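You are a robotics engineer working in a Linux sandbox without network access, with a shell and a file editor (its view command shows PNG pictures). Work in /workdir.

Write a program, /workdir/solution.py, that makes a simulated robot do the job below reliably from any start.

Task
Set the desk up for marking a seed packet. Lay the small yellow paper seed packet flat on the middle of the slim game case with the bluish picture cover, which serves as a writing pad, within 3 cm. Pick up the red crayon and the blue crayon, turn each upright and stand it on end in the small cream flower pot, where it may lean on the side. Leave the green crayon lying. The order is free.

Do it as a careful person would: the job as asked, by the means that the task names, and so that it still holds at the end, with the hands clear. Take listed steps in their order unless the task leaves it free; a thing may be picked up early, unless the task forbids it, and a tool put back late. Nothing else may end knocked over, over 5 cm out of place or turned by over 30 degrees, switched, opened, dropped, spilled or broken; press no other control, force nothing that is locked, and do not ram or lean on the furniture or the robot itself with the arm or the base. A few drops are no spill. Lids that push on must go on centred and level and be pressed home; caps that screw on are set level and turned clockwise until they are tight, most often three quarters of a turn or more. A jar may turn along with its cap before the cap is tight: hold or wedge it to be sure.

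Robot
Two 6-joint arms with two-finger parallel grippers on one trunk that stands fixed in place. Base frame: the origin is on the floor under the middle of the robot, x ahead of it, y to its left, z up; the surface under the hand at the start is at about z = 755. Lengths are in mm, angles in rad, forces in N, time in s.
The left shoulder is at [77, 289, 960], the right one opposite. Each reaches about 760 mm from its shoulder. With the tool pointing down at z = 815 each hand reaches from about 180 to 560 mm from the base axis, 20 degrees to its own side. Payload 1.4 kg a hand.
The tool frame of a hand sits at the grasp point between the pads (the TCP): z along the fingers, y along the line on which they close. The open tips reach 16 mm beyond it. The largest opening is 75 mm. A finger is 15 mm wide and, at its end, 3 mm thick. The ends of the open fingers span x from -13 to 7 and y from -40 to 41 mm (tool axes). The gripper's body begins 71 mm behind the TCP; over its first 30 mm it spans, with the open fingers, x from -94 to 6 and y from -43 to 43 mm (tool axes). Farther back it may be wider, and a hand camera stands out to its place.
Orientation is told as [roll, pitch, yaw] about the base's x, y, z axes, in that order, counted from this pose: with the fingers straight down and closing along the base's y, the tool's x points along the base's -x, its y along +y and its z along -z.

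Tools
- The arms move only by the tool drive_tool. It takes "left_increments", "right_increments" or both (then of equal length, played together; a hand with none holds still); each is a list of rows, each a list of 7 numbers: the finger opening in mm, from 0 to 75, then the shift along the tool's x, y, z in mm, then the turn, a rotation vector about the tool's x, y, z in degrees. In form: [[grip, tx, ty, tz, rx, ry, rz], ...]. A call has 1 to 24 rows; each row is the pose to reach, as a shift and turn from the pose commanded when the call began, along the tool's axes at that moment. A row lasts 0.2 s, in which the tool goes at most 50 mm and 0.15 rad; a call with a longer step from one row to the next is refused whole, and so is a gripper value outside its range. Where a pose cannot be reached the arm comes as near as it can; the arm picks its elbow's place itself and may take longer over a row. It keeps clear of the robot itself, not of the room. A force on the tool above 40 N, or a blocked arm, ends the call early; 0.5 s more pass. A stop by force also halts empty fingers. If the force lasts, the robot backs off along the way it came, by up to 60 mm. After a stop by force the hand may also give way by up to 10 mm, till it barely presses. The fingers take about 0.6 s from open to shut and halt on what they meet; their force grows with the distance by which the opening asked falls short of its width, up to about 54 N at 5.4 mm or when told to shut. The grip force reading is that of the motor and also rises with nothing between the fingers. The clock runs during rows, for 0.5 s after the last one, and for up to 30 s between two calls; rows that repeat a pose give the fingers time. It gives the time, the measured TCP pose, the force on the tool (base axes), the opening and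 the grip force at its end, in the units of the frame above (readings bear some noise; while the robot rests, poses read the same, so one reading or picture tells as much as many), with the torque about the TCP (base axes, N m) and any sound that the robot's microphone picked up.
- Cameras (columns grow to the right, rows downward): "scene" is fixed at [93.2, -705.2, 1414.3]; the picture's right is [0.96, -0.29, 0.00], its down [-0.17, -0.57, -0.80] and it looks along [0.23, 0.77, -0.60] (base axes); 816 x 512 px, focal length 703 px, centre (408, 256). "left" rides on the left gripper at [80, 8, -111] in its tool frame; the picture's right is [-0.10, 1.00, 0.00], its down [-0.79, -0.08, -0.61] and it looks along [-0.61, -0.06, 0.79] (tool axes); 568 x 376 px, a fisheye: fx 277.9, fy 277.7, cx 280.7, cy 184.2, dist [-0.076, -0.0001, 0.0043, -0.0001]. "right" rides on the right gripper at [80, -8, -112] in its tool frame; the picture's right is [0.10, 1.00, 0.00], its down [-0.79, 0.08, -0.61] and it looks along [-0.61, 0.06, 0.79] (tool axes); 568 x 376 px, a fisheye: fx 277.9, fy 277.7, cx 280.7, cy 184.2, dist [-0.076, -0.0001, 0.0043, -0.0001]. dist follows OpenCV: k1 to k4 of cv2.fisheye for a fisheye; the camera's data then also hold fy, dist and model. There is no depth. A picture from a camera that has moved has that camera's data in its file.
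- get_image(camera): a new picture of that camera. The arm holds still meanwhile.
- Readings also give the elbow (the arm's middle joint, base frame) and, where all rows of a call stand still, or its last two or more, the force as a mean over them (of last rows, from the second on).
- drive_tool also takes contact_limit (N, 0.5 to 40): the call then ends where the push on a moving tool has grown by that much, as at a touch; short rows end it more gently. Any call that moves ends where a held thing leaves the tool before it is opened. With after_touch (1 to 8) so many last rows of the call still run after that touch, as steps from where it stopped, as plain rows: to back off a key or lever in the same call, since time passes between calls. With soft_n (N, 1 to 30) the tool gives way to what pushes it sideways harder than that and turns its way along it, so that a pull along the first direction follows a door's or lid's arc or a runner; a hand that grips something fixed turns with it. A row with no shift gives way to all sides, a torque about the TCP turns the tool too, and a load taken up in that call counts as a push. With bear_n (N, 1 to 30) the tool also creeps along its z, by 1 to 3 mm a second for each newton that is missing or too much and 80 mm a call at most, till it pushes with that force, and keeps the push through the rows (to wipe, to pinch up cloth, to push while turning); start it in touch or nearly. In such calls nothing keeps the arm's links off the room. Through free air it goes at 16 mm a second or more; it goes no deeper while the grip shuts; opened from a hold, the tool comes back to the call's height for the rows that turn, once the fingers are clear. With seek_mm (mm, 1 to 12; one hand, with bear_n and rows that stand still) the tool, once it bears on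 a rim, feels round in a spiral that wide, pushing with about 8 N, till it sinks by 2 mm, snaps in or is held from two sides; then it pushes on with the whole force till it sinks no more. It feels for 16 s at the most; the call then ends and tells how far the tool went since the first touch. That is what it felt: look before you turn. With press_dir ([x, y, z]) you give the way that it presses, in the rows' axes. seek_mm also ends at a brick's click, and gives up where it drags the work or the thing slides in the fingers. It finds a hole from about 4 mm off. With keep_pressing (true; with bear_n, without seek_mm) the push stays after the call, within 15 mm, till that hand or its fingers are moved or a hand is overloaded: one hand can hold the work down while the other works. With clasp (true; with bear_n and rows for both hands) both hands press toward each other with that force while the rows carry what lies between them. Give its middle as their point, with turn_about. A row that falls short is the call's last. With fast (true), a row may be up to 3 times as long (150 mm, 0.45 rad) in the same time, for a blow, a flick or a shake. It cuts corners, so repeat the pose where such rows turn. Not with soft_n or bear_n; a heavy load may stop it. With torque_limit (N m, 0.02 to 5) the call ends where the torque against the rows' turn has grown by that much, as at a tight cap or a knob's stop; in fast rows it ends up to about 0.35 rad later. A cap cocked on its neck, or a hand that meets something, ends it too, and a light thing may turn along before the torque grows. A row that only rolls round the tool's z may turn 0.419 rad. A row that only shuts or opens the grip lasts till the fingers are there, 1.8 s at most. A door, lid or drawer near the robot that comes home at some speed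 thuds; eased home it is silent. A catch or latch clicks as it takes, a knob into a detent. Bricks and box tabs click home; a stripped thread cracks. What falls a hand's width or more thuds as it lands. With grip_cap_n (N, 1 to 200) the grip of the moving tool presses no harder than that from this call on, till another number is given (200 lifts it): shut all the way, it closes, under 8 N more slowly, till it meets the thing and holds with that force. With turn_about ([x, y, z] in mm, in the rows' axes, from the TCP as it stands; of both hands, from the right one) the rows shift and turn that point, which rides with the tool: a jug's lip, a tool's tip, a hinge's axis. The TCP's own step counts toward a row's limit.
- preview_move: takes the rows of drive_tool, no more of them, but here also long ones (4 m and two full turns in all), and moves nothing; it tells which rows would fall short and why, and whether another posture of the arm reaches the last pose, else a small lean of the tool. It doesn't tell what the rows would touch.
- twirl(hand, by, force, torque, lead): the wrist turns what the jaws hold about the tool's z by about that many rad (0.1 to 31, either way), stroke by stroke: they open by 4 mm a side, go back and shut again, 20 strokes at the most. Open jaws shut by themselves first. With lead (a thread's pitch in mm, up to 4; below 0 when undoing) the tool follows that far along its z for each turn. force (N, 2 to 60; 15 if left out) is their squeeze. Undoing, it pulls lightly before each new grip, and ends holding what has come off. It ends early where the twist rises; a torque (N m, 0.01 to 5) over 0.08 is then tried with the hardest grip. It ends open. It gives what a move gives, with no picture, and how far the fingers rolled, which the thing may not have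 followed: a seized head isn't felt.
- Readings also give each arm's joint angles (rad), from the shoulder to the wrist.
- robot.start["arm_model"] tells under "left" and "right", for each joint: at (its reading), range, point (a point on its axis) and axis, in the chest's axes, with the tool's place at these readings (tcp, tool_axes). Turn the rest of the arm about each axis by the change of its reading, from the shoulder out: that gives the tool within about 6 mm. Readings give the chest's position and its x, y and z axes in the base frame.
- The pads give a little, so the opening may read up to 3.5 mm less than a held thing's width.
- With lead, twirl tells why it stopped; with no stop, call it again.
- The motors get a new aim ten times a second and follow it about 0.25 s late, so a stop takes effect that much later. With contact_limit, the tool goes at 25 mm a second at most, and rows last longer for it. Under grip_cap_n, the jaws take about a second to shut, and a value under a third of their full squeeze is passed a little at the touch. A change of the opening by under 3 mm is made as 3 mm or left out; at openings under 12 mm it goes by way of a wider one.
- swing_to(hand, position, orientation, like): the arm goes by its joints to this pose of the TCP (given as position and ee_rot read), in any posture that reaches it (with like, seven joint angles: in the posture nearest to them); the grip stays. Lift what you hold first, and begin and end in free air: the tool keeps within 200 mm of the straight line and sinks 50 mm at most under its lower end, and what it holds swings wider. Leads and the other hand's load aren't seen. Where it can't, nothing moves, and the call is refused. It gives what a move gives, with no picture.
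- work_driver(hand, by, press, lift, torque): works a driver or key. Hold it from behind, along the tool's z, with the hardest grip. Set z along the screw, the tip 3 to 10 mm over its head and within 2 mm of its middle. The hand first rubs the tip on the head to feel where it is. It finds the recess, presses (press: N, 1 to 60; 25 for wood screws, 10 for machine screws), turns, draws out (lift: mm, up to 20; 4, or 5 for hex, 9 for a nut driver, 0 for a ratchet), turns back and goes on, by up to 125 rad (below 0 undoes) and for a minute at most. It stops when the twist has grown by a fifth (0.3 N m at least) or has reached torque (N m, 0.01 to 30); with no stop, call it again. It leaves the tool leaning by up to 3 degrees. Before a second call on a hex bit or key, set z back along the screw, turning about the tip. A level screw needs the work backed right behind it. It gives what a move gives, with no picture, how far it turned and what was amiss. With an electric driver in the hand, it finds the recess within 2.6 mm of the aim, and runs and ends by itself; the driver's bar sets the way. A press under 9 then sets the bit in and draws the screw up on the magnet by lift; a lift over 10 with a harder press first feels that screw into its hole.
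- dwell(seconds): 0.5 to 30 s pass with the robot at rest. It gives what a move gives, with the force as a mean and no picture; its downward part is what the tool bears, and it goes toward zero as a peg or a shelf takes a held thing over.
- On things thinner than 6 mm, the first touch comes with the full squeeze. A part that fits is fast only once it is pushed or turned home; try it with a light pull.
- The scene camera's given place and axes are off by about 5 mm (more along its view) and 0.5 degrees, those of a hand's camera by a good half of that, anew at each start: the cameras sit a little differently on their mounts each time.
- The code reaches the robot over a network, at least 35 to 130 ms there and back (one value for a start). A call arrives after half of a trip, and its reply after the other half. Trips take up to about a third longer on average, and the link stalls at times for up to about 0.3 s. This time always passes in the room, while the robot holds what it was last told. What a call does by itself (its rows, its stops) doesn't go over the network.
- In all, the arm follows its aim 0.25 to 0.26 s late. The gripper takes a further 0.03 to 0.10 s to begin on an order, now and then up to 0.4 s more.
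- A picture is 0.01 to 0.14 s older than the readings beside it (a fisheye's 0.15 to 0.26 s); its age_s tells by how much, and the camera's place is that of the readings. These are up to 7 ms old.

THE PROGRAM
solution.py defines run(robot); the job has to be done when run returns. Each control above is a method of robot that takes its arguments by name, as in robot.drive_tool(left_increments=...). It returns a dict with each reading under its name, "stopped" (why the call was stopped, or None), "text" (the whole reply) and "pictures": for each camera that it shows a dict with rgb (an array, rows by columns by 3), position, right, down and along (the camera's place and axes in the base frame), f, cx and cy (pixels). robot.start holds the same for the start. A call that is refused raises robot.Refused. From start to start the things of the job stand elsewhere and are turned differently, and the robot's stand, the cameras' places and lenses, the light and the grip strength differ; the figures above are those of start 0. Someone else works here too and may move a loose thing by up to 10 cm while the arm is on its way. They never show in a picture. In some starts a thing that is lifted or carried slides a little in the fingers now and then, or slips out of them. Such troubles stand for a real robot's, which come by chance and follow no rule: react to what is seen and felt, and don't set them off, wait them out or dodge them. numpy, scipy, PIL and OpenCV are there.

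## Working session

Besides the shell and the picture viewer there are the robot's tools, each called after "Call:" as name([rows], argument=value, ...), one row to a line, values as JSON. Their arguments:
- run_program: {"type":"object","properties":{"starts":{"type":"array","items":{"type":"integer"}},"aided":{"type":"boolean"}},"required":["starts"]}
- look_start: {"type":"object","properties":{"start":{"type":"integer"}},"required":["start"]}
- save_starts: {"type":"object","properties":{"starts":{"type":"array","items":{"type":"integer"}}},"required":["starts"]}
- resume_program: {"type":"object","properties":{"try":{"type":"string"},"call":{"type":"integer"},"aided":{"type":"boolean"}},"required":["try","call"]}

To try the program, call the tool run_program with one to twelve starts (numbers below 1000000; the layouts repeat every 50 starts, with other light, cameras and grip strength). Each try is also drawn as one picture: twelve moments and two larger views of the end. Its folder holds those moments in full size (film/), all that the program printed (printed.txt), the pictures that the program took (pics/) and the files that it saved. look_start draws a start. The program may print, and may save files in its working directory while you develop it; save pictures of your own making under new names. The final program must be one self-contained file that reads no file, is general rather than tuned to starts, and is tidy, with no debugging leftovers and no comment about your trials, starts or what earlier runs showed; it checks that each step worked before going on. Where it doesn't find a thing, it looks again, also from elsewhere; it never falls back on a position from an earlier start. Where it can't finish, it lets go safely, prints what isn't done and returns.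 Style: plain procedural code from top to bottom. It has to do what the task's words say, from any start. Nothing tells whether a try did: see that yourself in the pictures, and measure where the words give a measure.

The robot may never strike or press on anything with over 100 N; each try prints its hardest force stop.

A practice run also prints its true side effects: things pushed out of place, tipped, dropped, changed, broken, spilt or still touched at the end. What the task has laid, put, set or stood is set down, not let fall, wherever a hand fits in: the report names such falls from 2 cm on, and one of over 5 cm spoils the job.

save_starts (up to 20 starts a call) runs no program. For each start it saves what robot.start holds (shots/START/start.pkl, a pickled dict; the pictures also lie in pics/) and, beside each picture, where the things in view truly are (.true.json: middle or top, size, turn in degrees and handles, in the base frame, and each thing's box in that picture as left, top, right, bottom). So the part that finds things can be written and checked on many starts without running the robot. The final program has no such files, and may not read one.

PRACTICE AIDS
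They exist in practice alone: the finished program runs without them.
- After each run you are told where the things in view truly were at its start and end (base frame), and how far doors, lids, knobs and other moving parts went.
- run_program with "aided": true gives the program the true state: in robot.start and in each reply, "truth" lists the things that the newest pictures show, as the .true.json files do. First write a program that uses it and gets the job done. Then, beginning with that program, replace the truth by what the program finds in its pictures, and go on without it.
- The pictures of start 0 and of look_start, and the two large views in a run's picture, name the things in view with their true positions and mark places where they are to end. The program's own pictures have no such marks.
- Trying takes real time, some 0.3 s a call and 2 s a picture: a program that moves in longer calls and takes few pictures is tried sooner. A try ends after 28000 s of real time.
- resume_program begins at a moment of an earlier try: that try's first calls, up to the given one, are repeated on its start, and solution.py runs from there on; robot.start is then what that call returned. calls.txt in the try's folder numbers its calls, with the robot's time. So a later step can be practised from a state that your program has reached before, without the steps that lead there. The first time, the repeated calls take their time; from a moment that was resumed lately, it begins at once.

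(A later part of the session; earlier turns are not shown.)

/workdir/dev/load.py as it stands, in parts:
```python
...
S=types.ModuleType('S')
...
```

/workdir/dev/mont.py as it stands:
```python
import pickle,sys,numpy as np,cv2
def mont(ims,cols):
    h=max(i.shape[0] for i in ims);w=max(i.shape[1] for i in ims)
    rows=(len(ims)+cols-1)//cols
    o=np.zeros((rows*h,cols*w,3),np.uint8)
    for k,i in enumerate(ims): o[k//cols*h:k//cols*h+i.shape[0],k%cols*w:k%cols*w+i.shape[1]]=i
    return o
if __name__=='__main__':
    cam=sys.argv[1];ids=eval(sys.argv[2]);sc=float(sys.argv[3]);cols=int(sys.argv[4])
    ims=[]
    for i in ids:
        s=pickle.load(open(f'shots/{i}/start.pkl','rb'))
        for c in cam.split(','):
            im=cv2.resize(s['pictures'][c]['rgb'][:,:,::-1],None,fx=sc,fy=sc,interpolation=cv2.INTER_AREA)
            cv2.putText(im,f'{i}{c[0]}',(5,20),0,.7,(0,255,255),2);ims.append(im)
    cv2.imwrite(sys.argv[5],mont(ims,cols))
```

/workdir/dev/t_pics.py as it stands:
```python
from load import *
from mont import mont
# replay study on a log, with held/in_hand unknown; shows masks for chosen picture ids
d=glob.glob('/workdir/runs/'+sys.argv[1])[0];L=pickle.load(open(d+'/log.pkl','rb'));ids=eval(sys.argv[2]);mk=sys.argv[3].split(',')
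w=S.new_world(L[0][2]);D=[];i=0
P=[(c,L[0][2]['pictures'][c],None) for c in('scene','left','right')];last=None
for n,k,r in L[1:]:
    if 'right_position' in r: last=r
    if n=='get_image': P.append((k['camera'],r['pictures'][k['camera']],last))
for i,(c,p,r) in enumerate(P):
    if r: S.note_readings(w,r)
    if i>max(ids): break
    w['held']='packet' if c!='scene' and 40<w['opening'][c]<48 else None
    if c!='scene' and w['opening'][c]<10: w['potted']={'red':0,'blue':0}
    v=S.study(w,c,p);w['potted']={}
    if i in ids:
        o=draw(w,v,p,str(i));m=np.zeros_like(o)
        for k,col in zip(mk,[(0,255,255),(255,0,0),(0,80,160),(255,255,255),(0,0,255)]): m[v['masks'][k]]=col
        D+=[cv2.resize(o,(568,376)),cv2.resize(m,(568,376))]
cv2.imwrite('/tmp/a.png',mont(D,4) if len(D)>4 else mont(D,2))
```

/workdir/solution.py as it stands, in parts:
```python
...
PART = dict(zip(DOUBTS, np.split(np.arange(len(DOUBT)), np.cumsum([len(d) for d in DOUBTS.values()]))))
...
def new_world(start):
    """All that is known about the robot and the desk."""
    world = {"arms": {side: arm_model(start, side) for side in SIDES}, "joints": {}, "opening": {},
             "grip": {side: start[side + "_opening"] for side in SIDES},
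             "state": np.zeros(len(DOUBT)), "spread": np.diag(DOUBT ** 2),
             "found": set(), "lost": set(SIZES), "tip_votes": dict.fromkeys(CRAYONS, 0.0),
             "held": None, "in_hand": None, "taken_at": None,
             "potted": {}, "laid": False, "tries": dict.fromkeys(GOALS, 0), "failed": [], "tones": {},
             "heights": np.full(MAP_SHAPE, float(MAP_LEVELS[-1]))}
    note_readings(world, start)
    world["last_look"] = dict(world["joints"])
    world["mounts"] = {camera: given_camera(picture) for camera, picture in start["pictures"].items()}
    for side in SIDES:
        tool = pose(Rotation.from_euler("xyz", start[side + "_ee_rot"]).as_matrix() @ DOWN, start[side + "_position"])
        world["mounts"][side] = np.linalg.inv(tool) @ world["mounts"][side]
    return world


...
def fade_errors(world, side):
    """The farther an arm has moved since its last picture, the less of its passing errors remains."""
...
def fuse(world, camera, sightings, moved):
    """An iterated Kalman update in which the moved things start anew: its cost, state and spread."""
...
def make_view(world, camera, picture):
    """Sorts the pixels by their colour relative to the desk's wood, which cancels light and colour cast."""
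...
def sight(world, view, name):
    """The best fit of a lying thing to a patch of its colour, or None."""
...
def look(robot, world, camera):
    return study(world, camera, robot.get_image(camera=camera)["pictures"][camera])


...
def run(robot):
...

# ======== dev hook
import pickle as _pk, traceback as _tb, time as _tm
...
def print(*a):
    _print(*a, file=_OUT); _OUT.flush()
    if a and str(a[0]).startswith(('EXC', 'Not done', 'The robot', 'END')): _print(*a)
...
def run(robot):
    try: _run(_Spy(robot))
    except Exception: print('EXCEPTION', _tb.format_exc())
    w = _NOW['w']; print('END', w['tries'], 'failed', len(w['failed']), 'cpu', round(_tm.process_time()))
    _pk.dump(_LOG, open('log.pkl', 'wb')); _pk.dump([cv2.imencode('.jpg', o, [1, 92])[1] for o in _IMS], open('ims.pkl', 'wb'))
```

View /tmp/b.png

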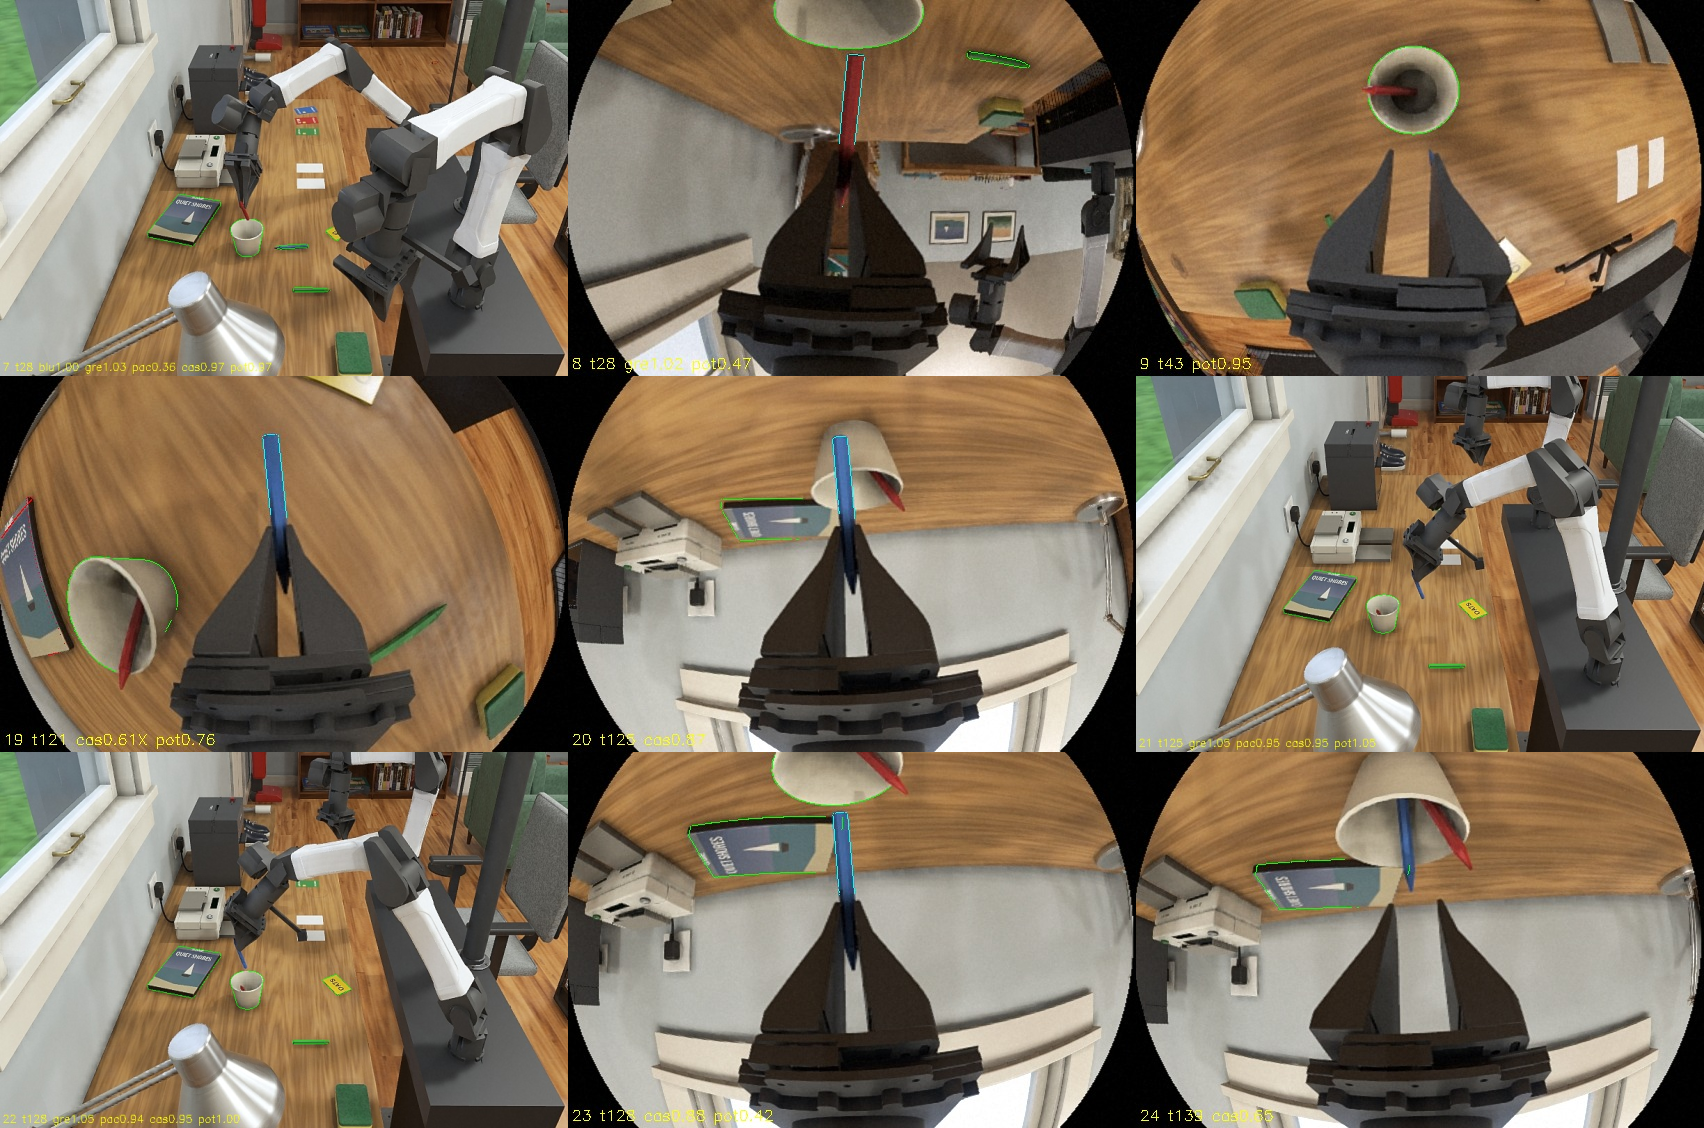

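View /tmp/a.png

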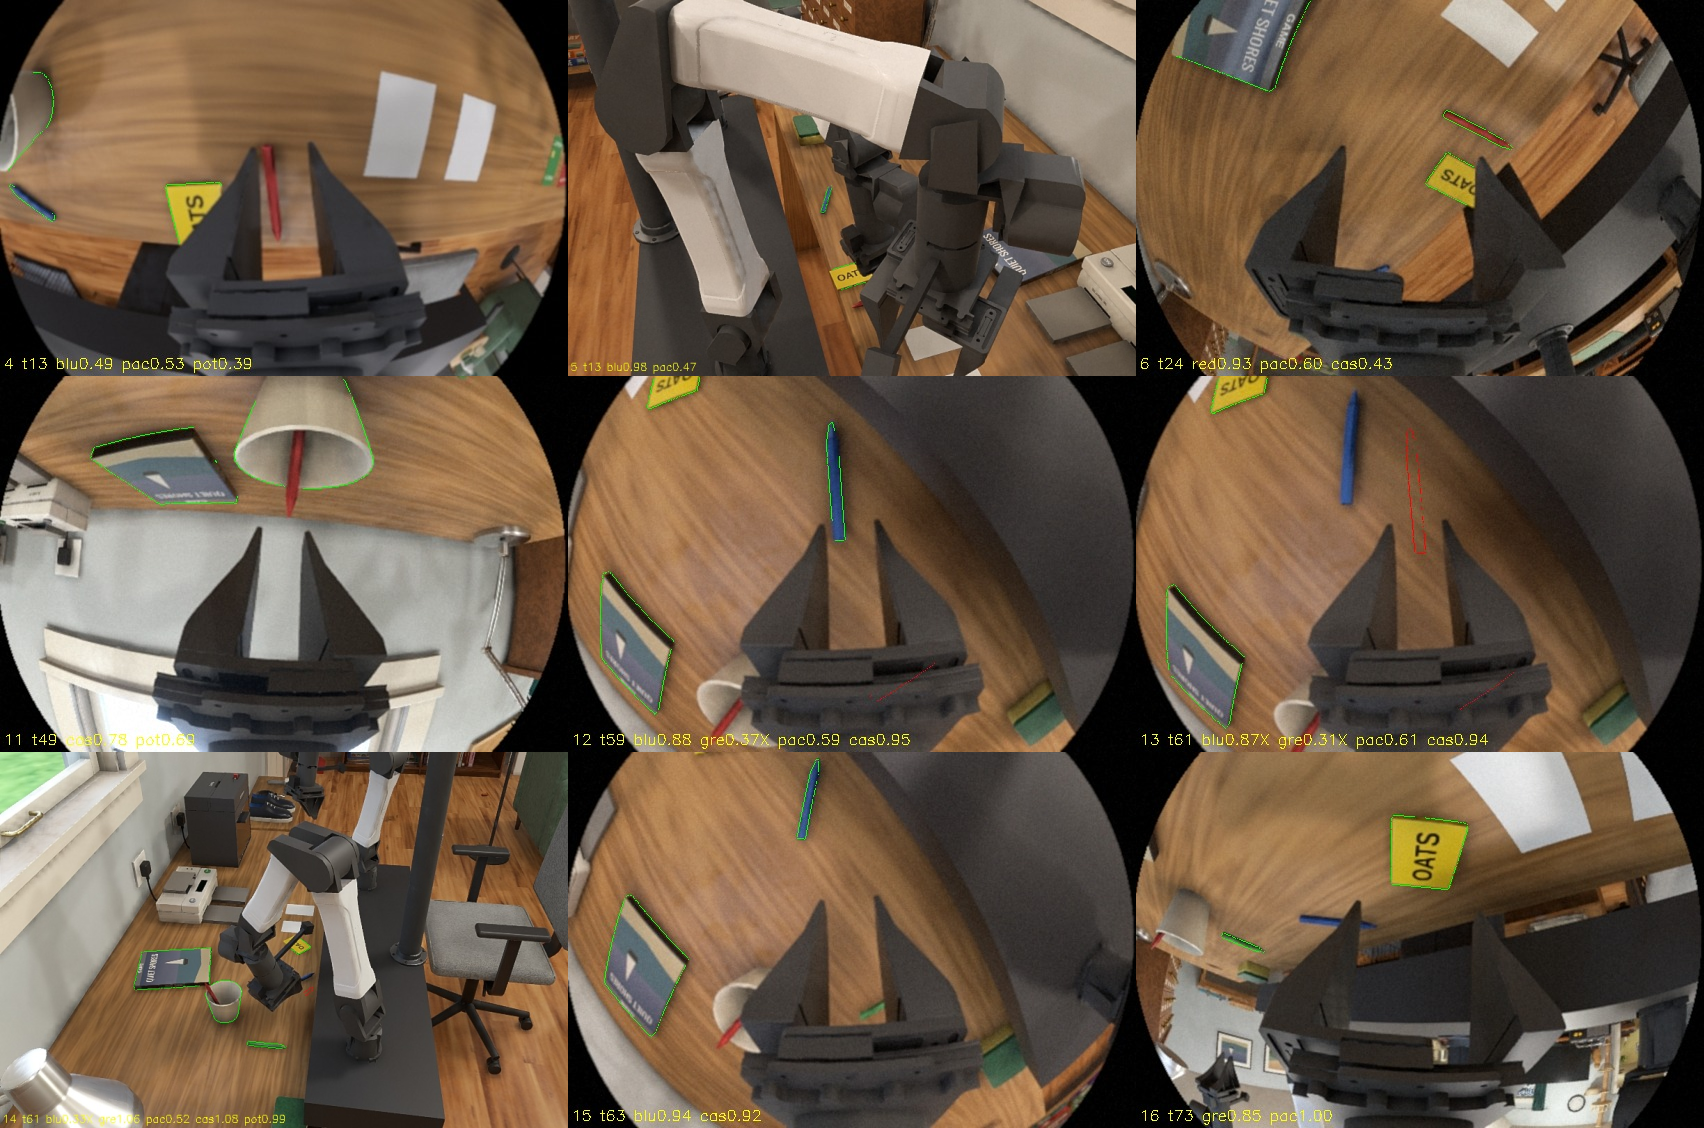

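```bash
cd /workdir && sed -n '/pic 3\]/,/pic 7\]/p' runs/009_start0/log.txt | cut -c1-150;  sed -n '/pic 11\]/,/pic 16\]/p' runs/009_start6/log.txt | cut -c1-150; sed -n '/pic 1[01]\]/,/pic 1[12]\]/p' runs/009_start8/log.txt | cut -c1-150; grep -A2 "pic 22\]" runs/009_start8/log.txt; python3 dev/t_pics.py 009_start3 "[19,20,24,26]" pot,ground,wood,case
```

```text
  [pic 3] s blu0.99 gre0.82 pac0.71 pot0.92 cost 15  
DEV plan red ('left', np.True_) (np.float64(1.329377177892102), np.float64(inf))
#4 t12 l travel<come_over<pick_up n24 [ 352.9 -169.5  831.3] h-171 t-10 l6.8 o26.3 g0.1 F[-2.9, 7.3, 1.0]   
#5 t13 l travel<come_over<pick_up n1 [ 352.7 -169.1  831.2] h-171 t-9 l6.7 o26.3 g0.1 F[-1.1, 3.0, 0.5]   
  [pic 4] l blu0.49 pac0.53 pot0.39 cost 7  [-6.6  0.1 -8.8  0.9 -0.2  0.1]
      TRUTH crayon (293.0, -169.0, 759.0) -171.0 23
  [pic 5] s blu0.98 pac0.47 cost 3  
#8 t19 l travel<park<make_room<look_at n24 [ 242.7  440.3 1002.2] h-41 t5 l1.0 o26.3 g0.1 F[2.4, 1.4, 1.2]   
#9 t20 l travel<park<make_room<look_at n1 [ 242.7  440.3 1002.2] h-41 t5 l1.0 o26.3 g0.0 F[2.1, -0.3, 1.9]   
#10 t24 r travel<look_at<find<see_again n14 [ 367.1 -153.7  909.4] h120 t-4 l-0.5 o75.0 g0.1 F[-0.7, -1.4, -1.6]   
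  [pic 6] r red0.93 pac0.60 cas0.43 cost 4 {'red'} [ 0.5 -5.3  0.8 -0.6  0.9  0.5]
DEV plan blue ('left', np.True_) (np.float64(0.0002752832232571252), np.float64(inf))
#12 t28 r travel<park<make_room<come_over n14 [ 238.3 -440.3 1002.9] h41 t5 l-0.7 o75.0 g0.0 F[1.3, -1.6, 0.9]   
#13 t32 l travel<come_over<pick_up n19 [285.6 124.9 818.6] h65 t-28 l-0.8 o26.3 g0.0 F[-0.6, 1.4, 2.0]   
  [pic 7] l blu0.87 cas0.37 pot0.79 cost 7  [ 6.4  0.1  0.9  0.9 -0.3  0.5]
  [pic 11] r cas0.78 pot0.69 cost 5  [ 1.2 -2.9 -0.7  0.5 -0.   0.6]
      TRUTH crayon (403.0, 143.0, 795.0) -2.0 68
DEV plan blue ('left', np.False_) (np.float64(inf), np.float64(2.244737252962636))
#33 t55 r travel<park<make_room<come_over n21 [ 232.5 -439.3 1003.9] h40 t7 l-0.6 o22.5 g0.1 F[2.0, -1.7, 1.3]   
#34 t59 l travel<come_over<pick_up n18 [219.5  96.6 822.5] h52 t-24 l-0.8 o26.0 g0.1 F[0.2, 0.6, 1.6]   
  [pic 12] l blu0.88 gre0.37X pac0.59 cas0.95 cost 7 {'blue'} [ 0.   1.4 -0.1  0.7 -0.2  0.3]
      TRUTH crayon (217.0, 12.0, 759.0) -136.0 67
#36 t61 l come_over<pick_up n3 [223.   85.2 815.1] h52 t-24 l0.3 o26.0 g0.1 F[-2.7, 2.7, 1.7]   
  [pic 13] l blu0.87X gre0.31X pac0.61 cas0.94 cost 3  [-0.2  0.3 -0.   0.   0.   0. ]
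  [pic 14] s blu0.33X gre1.06 pac0.52 cas1.08 pot0.99 cost -1  
#39 t63 l travel<look_at<find<see_again n5 [239.1 104.8 893.2] h60 t-21 l0.8 o26.0 g0.1 F[-1.0, -1.4, -1.5]   
  [pic 15] l blu0.94 cas0.92 cost 0 {'blue'} [-1.3 -0.5  0.3 -0.2  0.3  0.2]
DEV plan packet ('right', np.True_) (np.float64(5.841417843091627), np.float64(6.519332376252785))
#41 t69 l travel<park<make_room<come_over n18 [ 233.5  439.8 1000.6] h-40 t6 l-0.2 o26.0 g0.1 F[0.4, -0.7, -2.4]   
#42 t73 r travel<come_over<pick_up n19 [ 256.1 -150.8  821.4] h136 t30 l-0.7 o62.5 g0.0 F[-1.1, -1.4, 2.1]   
  [pic 16] r gre0.85 pac1.00 cost 8  [ 5.1 -1.2  1.3  0.4  0.4  0.2]
  [pic 10] l red0.82 pac1.01 cas0.58 cost 6  [-4.9 -0.5  1.2  0.6  0.2 -0.5]
      TRUTH crayon (383.0, -69.0, 881.0) -99.0 65
      in hand cover 0.57 share 0.97 strain 0.3 [0.6 0.4 0.6] [-0.1  0.6 -0.2]
  [pic 11] s red0.67 gre1.00 pac0.80 cas1.02 pot1.00 cost 3 {'pot'} 
  [pic 22] l pac1.00 cas0.81 cost 3 {'packet'} [-1.5 -0.  -1.6  0.2  0.3 -0.3]
      TRUTH crayon (324.0, -128.0, 895.0) -39.0 57
      in hand cover 0.61 share 0.99 strain 0.2 [0.1 0.1 0.8] [-0.  -0.3 -0. ]
```

View /tmp/a.png

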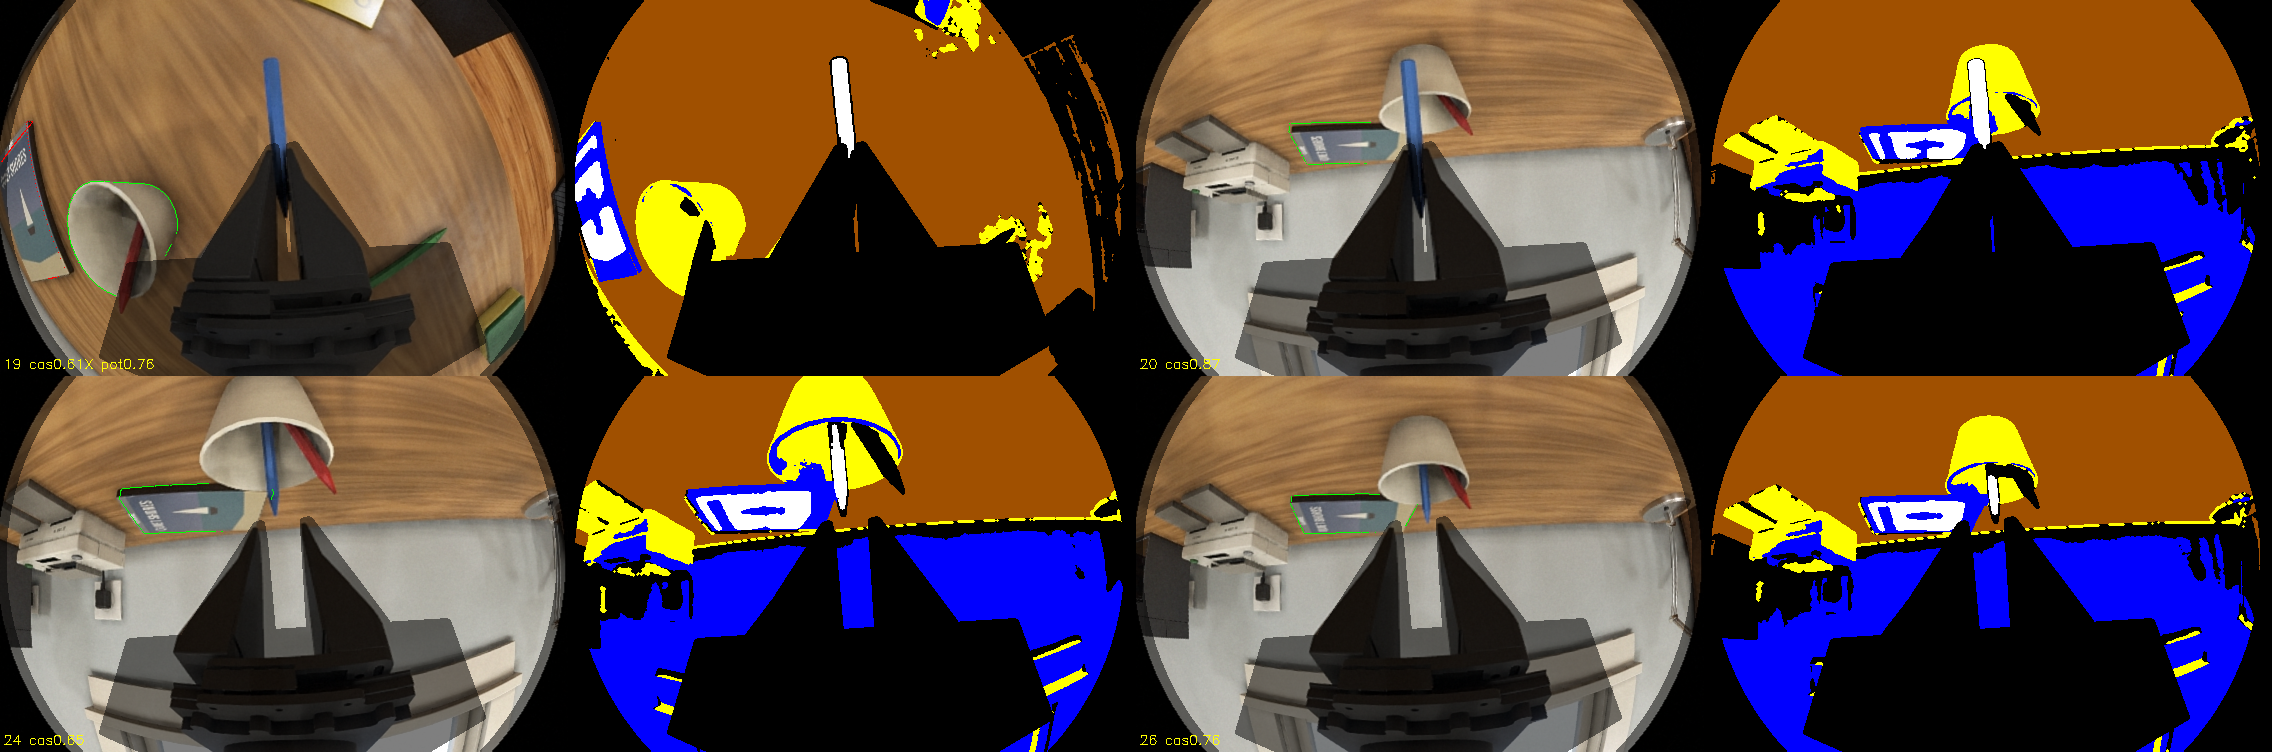

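```bash
cd /workdir && cat > dev/snap.py <<'E'
"""snap(dir) -> list of (world_before, camera, picture, truth) by replaying the run's own solution.py on its log"""
import pickle,os,copy,types,glob,sys,tempfile
def snap(d):
    d=os.path.abspath(glob.glob('/workdir/runs/'+d)[0]);f=d+'/snap.pkl';L=pickle.load(open(d+'/log.pkl','rb'))
    pics=[(c,L[0][2]['pictures'][c],L[0][2].get('truth')) for c in('scene','left','right')]+[(k['camera'],r['pictures'][k['camera']],r.get('truth')) for n,k,r in L if n=='get_image']
    if not os.path.exists(f):
        M=types.ModuleType('M');exec(open(d+'/solution.py').read().split('# ======== dev hook')[0],M.__dict__);M.print=lambda *a:None
        W=[];st=M.study
        def study(w,c,p): W.append(copy.deepcopy(w));return st(w,c,p)
        M.study=study
        class R:
            start=L[0][2];i=0
            class Refused(Exception):pass
            def __getattr__(s,n):
                def call(**k):
                    R.i+=1;assert L[R.i][0]==n,(R.i,n);return L[R.i][2]
                return call
        try: M.run(R())
        except Exception as e: print('replay ended',repr(e))
        for w in W: w['heights']=w['heights'].astype('uint8')
        pickle.dump(W,open(f,'wb'))
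    W=pickle.load(open(f,'rb'))
    for w in W: w['heights']=w['heights'].astype(float)
    return [(w,*p) for w,p in zip(W,pics)]
E
cat > /tmp/t1.py <<'E'
import sys;sys.path.insert(0,'/workdir/dev')
from load import *
from snap import snap
import copy
def dbg(run,i,name):
    w,c,p,T=snap(run)[i];w=copy.deepcopy(w)
    if c!='scene': S.fade_errors(w,c)
    v=S.make_view(w,c,p);ss={n:S.sight(w,v,n) for n in S.SIZES if n!=w['held'] and n not in w['potted']};ss={n:s for n,s in ss.items() if s}
    print(run,i,'state',w['state'][S.PART[name]]*[1,1,57.3],np.sqrt(np.diag(w['spread']))[S.PART[name]],w['tip_votes'])
    for n,s in ss.items(): print('  ',n,s['place']*[1,1,57.3],'z',round(s['pose'][2,3],1),{k:round(float(s[k]),2) for k in('cover','share','strain','noise','tip_vote') if k in s})
    if name in ss:
        for lab,a,b in(('keep',ss,set()),('moved',ss,{name}),('drop',{n:s for n,s in ss.items() if n!=name},set()),('alone',{name:ss[name]},set()),('alone moved',{name:ss[name]},{name})):
            a={n:s for n,s in a.items() if n!='green'}
            r=S.fuse(w,c,a,b);print('     ',lab,round(r[0],1),r[1][S.PART[name]]*[1,1,57.3])
dbg('009_start6',12,'blue');dbg('009_start6',13,'blue');dbg('009_start0',4,'red');dbg('009_start3',9,'pot');dbg('009_start3',20,'case');dbg('009_start3',19,'case');dbg('009_start8',22,'packet')
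E
python3 /tmp/t1.py; grep -E "pic.*blu" runs/009_start3/log.txt | sed -n '10,$p' | cut -c1-120
```

```text
009_start6 12 state [202.8  80.  232.1] [4.7 4.7 0. ] {'red': 20, 'blue': 20, 'green': 20}
   blue [ 208.4   65.3 -128.6] z 761.4 {'cover': 0.88, 'share': 1.0, 'strain': 0.26, 'noise': 2.76, 'tip_vote': 133.08}
   green [191.2 508.2 178.3] z 764.2 {'cover': 0.37, 'share': 0.9, 'strain': 0.47, 'noise': 3.78, 'tip_vote': 4.84}
   packet [ 244.4 -147.9  -43.6] z 750.6 {'cover': 0.59, 'share': 1.0, 'strain': 0.67, 'noise': 0.74}
   case [564.6   1.   13. ] z 749.5 {'cover': 0.95, 'share': 0.82, 'strain': 1.02, 'noise': 0.92}
      keep 80.8 [201.7  73.6 232.1]
      moved 6.6 [ 210.4   66.6 -128.3]
      drop 5.6 [202.7  79.2 232.1]
      alone 7.2 [200.6  76.8 231.7]
      alone moved 0.2 [ 208.8   66.3 -128.5]
009_start6 13 state [ 210.4   66.6 -128.3] [4.5 4.4 0. ] {'red': 20, 'blue': 20, 'green': 20}
   blue [ 219.7    8.9 -135.8] z 762.6 {'cover': 0.87, 'share': 1.0, 'strain': 0.44, 'noise': 1.35, 'tip_vote': 159.18}
   green [189.1 513.2 179.7] z 761.8 {'cover': 0.31, 'share': 1.0, 'strain': 0.24, 'noise': 1.06, 'tip_vote': 0.0}
   packet [ 245.4 -145.1  -43.8] z 754.6 {'cover': 0.61, 'share': 1.0, 'strain': 0.33, 'noise': 1.08}
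   case [564.3   3.9  12.9] z 756.4 {'cover': 0.94, 'share': 0.88, 'strain': 0.54, 'noise': 0.99}
      keep 7161.5 [ 163.8   37.5 -137. ]
      moved 2.7 [ 220.6    8.4 -136. ]
      drop 2.5 [ 210.    66.8 -128.4]
      alone 935.4 [ 187.2   59.5 -132.8]
      alone moved 0.1 [ 220.2    8.4 -136. ]
009_start0 4 state [ 381.5 -161.7 -170.7] [4.7 5.  0. ] {'red': 20, 'blue': 20, 'green': np.float64(0.5010984367676912)}
   blue [279.6 109.9  63.8] z 758.5 {'cover': 0.49, 'share': 1.0, 'strain': 0.19, 'noise': 1.39, 'tip_vote': 14.24}
   packet [ 273.9 -109.1    4. ] z 761.4 {'cover': 0.53, 'share': 1.0, 'strain': 0.35, 'noise': 0.47}
   pot [393.3  58.  109.7] z 794.3 {'cover': 0.39, 'share': 0.91, 'strain': 0.71, 'noise': 10.94}
009_start3 9 state [521.8  27.6 -80.9] [4.7 5.  0. ] {'red': 20, 'blue': 20, 'green': 20}
   pot [523.3  26.4 -14.8] z 790.6 {'cover': 0.95, 'share': 1.0, 'strain': 0.32, 'noise': 1.55}
      keep 291.3 [523.7  28.2 -48.1]
      moved 0.3 [521.8  25.7 -14.7]
      drop 0.0 [521.8  27.6 -80.9]
      alone 291.3 [523.7  28.2 -48.1]
      alone moved 0.3 [521.8  25.7 -14.7]
009_start3 20 state [705.4 -93.8  74.1] [4.6 5.2 0. ] {'red': 20, 'blue': 20, 'green': 20}
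   case [ 732.7 -134.8  -18.2] z 755.3 {'cover': 0.87, 'share': 0.52, 'strain': 2.32, 'noise': 0.51}
      keep 1118.4 [ 714.5 -102.6   70.9]
      moved 5.2 [ 759.4 -150.5  -16.2]
      drop 0.0 [705.4 -93.8  74.1]
      alone 1118.4 [ 714.5 -102.6   70.9]
      alone moved 5.2 [ 759.4 -150.5  -16.2]
009_start3 19 state [705.5 -93.9  74.1] [4.6 5.2 0. ] {'red': 20, 'blue': 20, 'green': 20}
   case [744.9 -76.  -14.5] z 747.0 {'cover': 0.61, 'share': 0.56, 'strain': 2.8, 'noise': 0.7}
   pot [520.2  26.6 -18.7] z 788.6 {'cover': 0.76, 'share': 0.94, 'strain': 0.2, 'noise': 3.96}
      keep 5002.0 [ 738.3 -128.    76.3]
      moved 26.6 [733.  -68.6 -15.5]
      drop 0.8 [705.4 -93.8  74.1]
      alone 3865.7 [ 740.7 -136.8   75.4]
      alone moved 19.4 [746.3 -74.7 -15.5]
009_start8 22 state [ 216.7 -287.8  -87.6] [4.9 4.5 0. ] {'red': 20, 'blue': 20, 'green': 20}
   packet [ 218.2 -289.   -87.4] z 759.5 {'cover': 1.0, 'share': 1.0, 'strain': 0.56, 'noise': 1.7}
   case [ 391.8 -390.8  -47.5] z 764.1 {'cover': 0.81, 'share': 0.32, 'strain': 0.17, 'noise': 0.87}
      keep 3.0 [ 216.8 -288.4  -87.5]
      moved 2.6 [ 217.  -289.3  -87.1]
      drop 0.3 [ 216.7 -287.8  -87.6]
      alone 2.6 [ 216.5 -288.4  -87.6]
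      alone moved 1.0 [ 218.4 -296.8  -87.3]
  [pic 13] l blu1.06 gre0.86 cas0.39X cost 0  [ 0.3 -0.8  0.4  0.1 -0.  -0. ]
  [pic 16] l blu0.88 cas0.36X cost 0  [ 0.2 -2.   0.2  0.3 -0.4  0.2]
  [pic 17] l blu0.86 pac1.10 cas0.34X cost 1  [-0.1 -0.5 -1.  -0.1 -0.1  0.1]
  [pic 18] l blu0.92 cas0.88 pot0.71 cost 1  [-0.8 -0.1 -0.6 -0.2 -0.1 -0.2]
  [pic 32] r blu0.48X gre0.98 pac1.00 cas0.52 pot0.72 cost 9  [ 0.7 -1.8  0.6  0.1  0.1 -0. ]
  [pic 38] r blu0.48X gre0.52X cas0.61 pot0.76 cost 2  [-1.8  2.8 -1.6 -0.5  0.3 -0.5]
  [pic 39] l blu0.32X gre1.05 cas0.63 pot0.52 cost 1  [ 0.8  0.9  1.  -0.3  0.4 -0. ]
  [pic 40] l blu0.81 gre1.04 cas0.49 pot0.71 cost -4 {'blue'} [-0.2  0.6  0.7  0.1  0.3  0.1]
  [pic 41] l blu0.86 gre1.04 cas0.44 pot0.70 cost -6  [ 0.1  0.  -0.1 -0.1  0.   0. ]
  [pic 42] s blu0.35X gre1.05 pac0.68 cas0.95 pot0.97 cost 0  
  [pic 49] s blu0.32X gre1.06 cas0.81 pot0.97 cost -1  
  [pic 62] r blu0.41X gre0.53X cas0.62 pot0.76 cost 2  [-0.1  0.5  0.7 -0.1 -0.1 -0.1]
  [pic 63] l blu0.33X gre1.06 pac0.75 cas0.65 pot0.55 cost 2  [ 0.3 -0.1 -0.3 -0.1  0.  -0.1]
  [pic 64] l blu0.70X gre1.04 pac0.61 cas0.37 pot0.70 cost 7  [-0.5  0.9 -0.3 -0.1  0.2  0. ]
  [pic 65] l blu0.72X gre1.05 pac0.61 cas0.37 pot0.70 cost 7  [-0.1  0.1  0.4 -0.   0.1 -0.1]
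  [pic 66] s blu0.32X gre1.04 pac1.04 cas0.96 pot0.97 cost 3  
  [pic 69] r blu0.55X gre0.89 pac0.93 cas0.88 pot0.77 cost 9  [ 0.1 -0.7  0.6  0.3  0.2  0.3]
  [pic 75] r blu0.59X gre0.50X cas0.62 pot0.73 cost 9  [-1.2 -0.3  2.9 -0.2  0.  -0.8]
  [pic 76] l blu0.31X gre1.06 pac0.78 cas0.67 pot0.50 cost 5  [-0.5  0.5  0.3 -0.  -0.  -0.2]
  [pic 77] l blu0.69X gre1.04 pac0.62 cas0.35 pot0.71 cost 3  [ 1.1  0.3 -0.7 -0.3  0.2  0.2]
  [pic 78] l blu0.78 gre1.04 pac0.63 cas0.34 pot0.71 cost -18 {'blue'} [ 0.   0.  -0.2 -0.1  0.1  0. ]
  [pic 88] r blu0.51X gre0.51X cas0.63 pot0.76 cost 1  [-0.1  0.1  1.  -0.1 -0.1 -0.2]
  [pic 90] l blu0.61X gre1.04 pac0.62 cas0.33 pot0.69 cost 15  [-0.1  0.6  0.4 -0.   0.2  0.1]
  [pic 91] l blu0.68X gre1.04 pac0.62 cas0.31 pot0.69 cost 12  [-0.1  0.1  0.2 -0.   0.  -0.1]
  [pic 93] s blu0.32X gre1.04 pac1.04 cas0.96 pot0.97 cost 1  
  [pic 95] r blu0.56X gre0.86 pac0.91 cas0.83 pot0.74 cost 6  [-0.4 -0.5 -0.2  0.2  0.3  0.3]
  [pic 101] r blu0.49X gre0.51X cas0.61 pot0.76 cost 4  [-1.3 -0.5  1.3  0.   0.2 -0.5]
  [pic 102] l blu0.30X gre1.05 pac0.79 cas0.71 pot0.53 cost 2  [ 0.6  0.1 -0.1 -0.2 -0.  -0.2]
  [pic 103] l blu0.57X gre1.04 pac0.65 cas0.42 pot0.70 cost 11  [ 0.6  0.3  0.6 -0.1  0.2  0.2]
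  [pic 104] l blu0.68X gre1.04 pac0.59 cas0.43 pot0.70 cost 8  [-0.6  0.5 -0.2  0.1  0.1 -0. ]
  [pic 107] s blu0.32X gre1.05 pac1.05 cas0.96 pot0.97 cost 1 {'pot'} 
```

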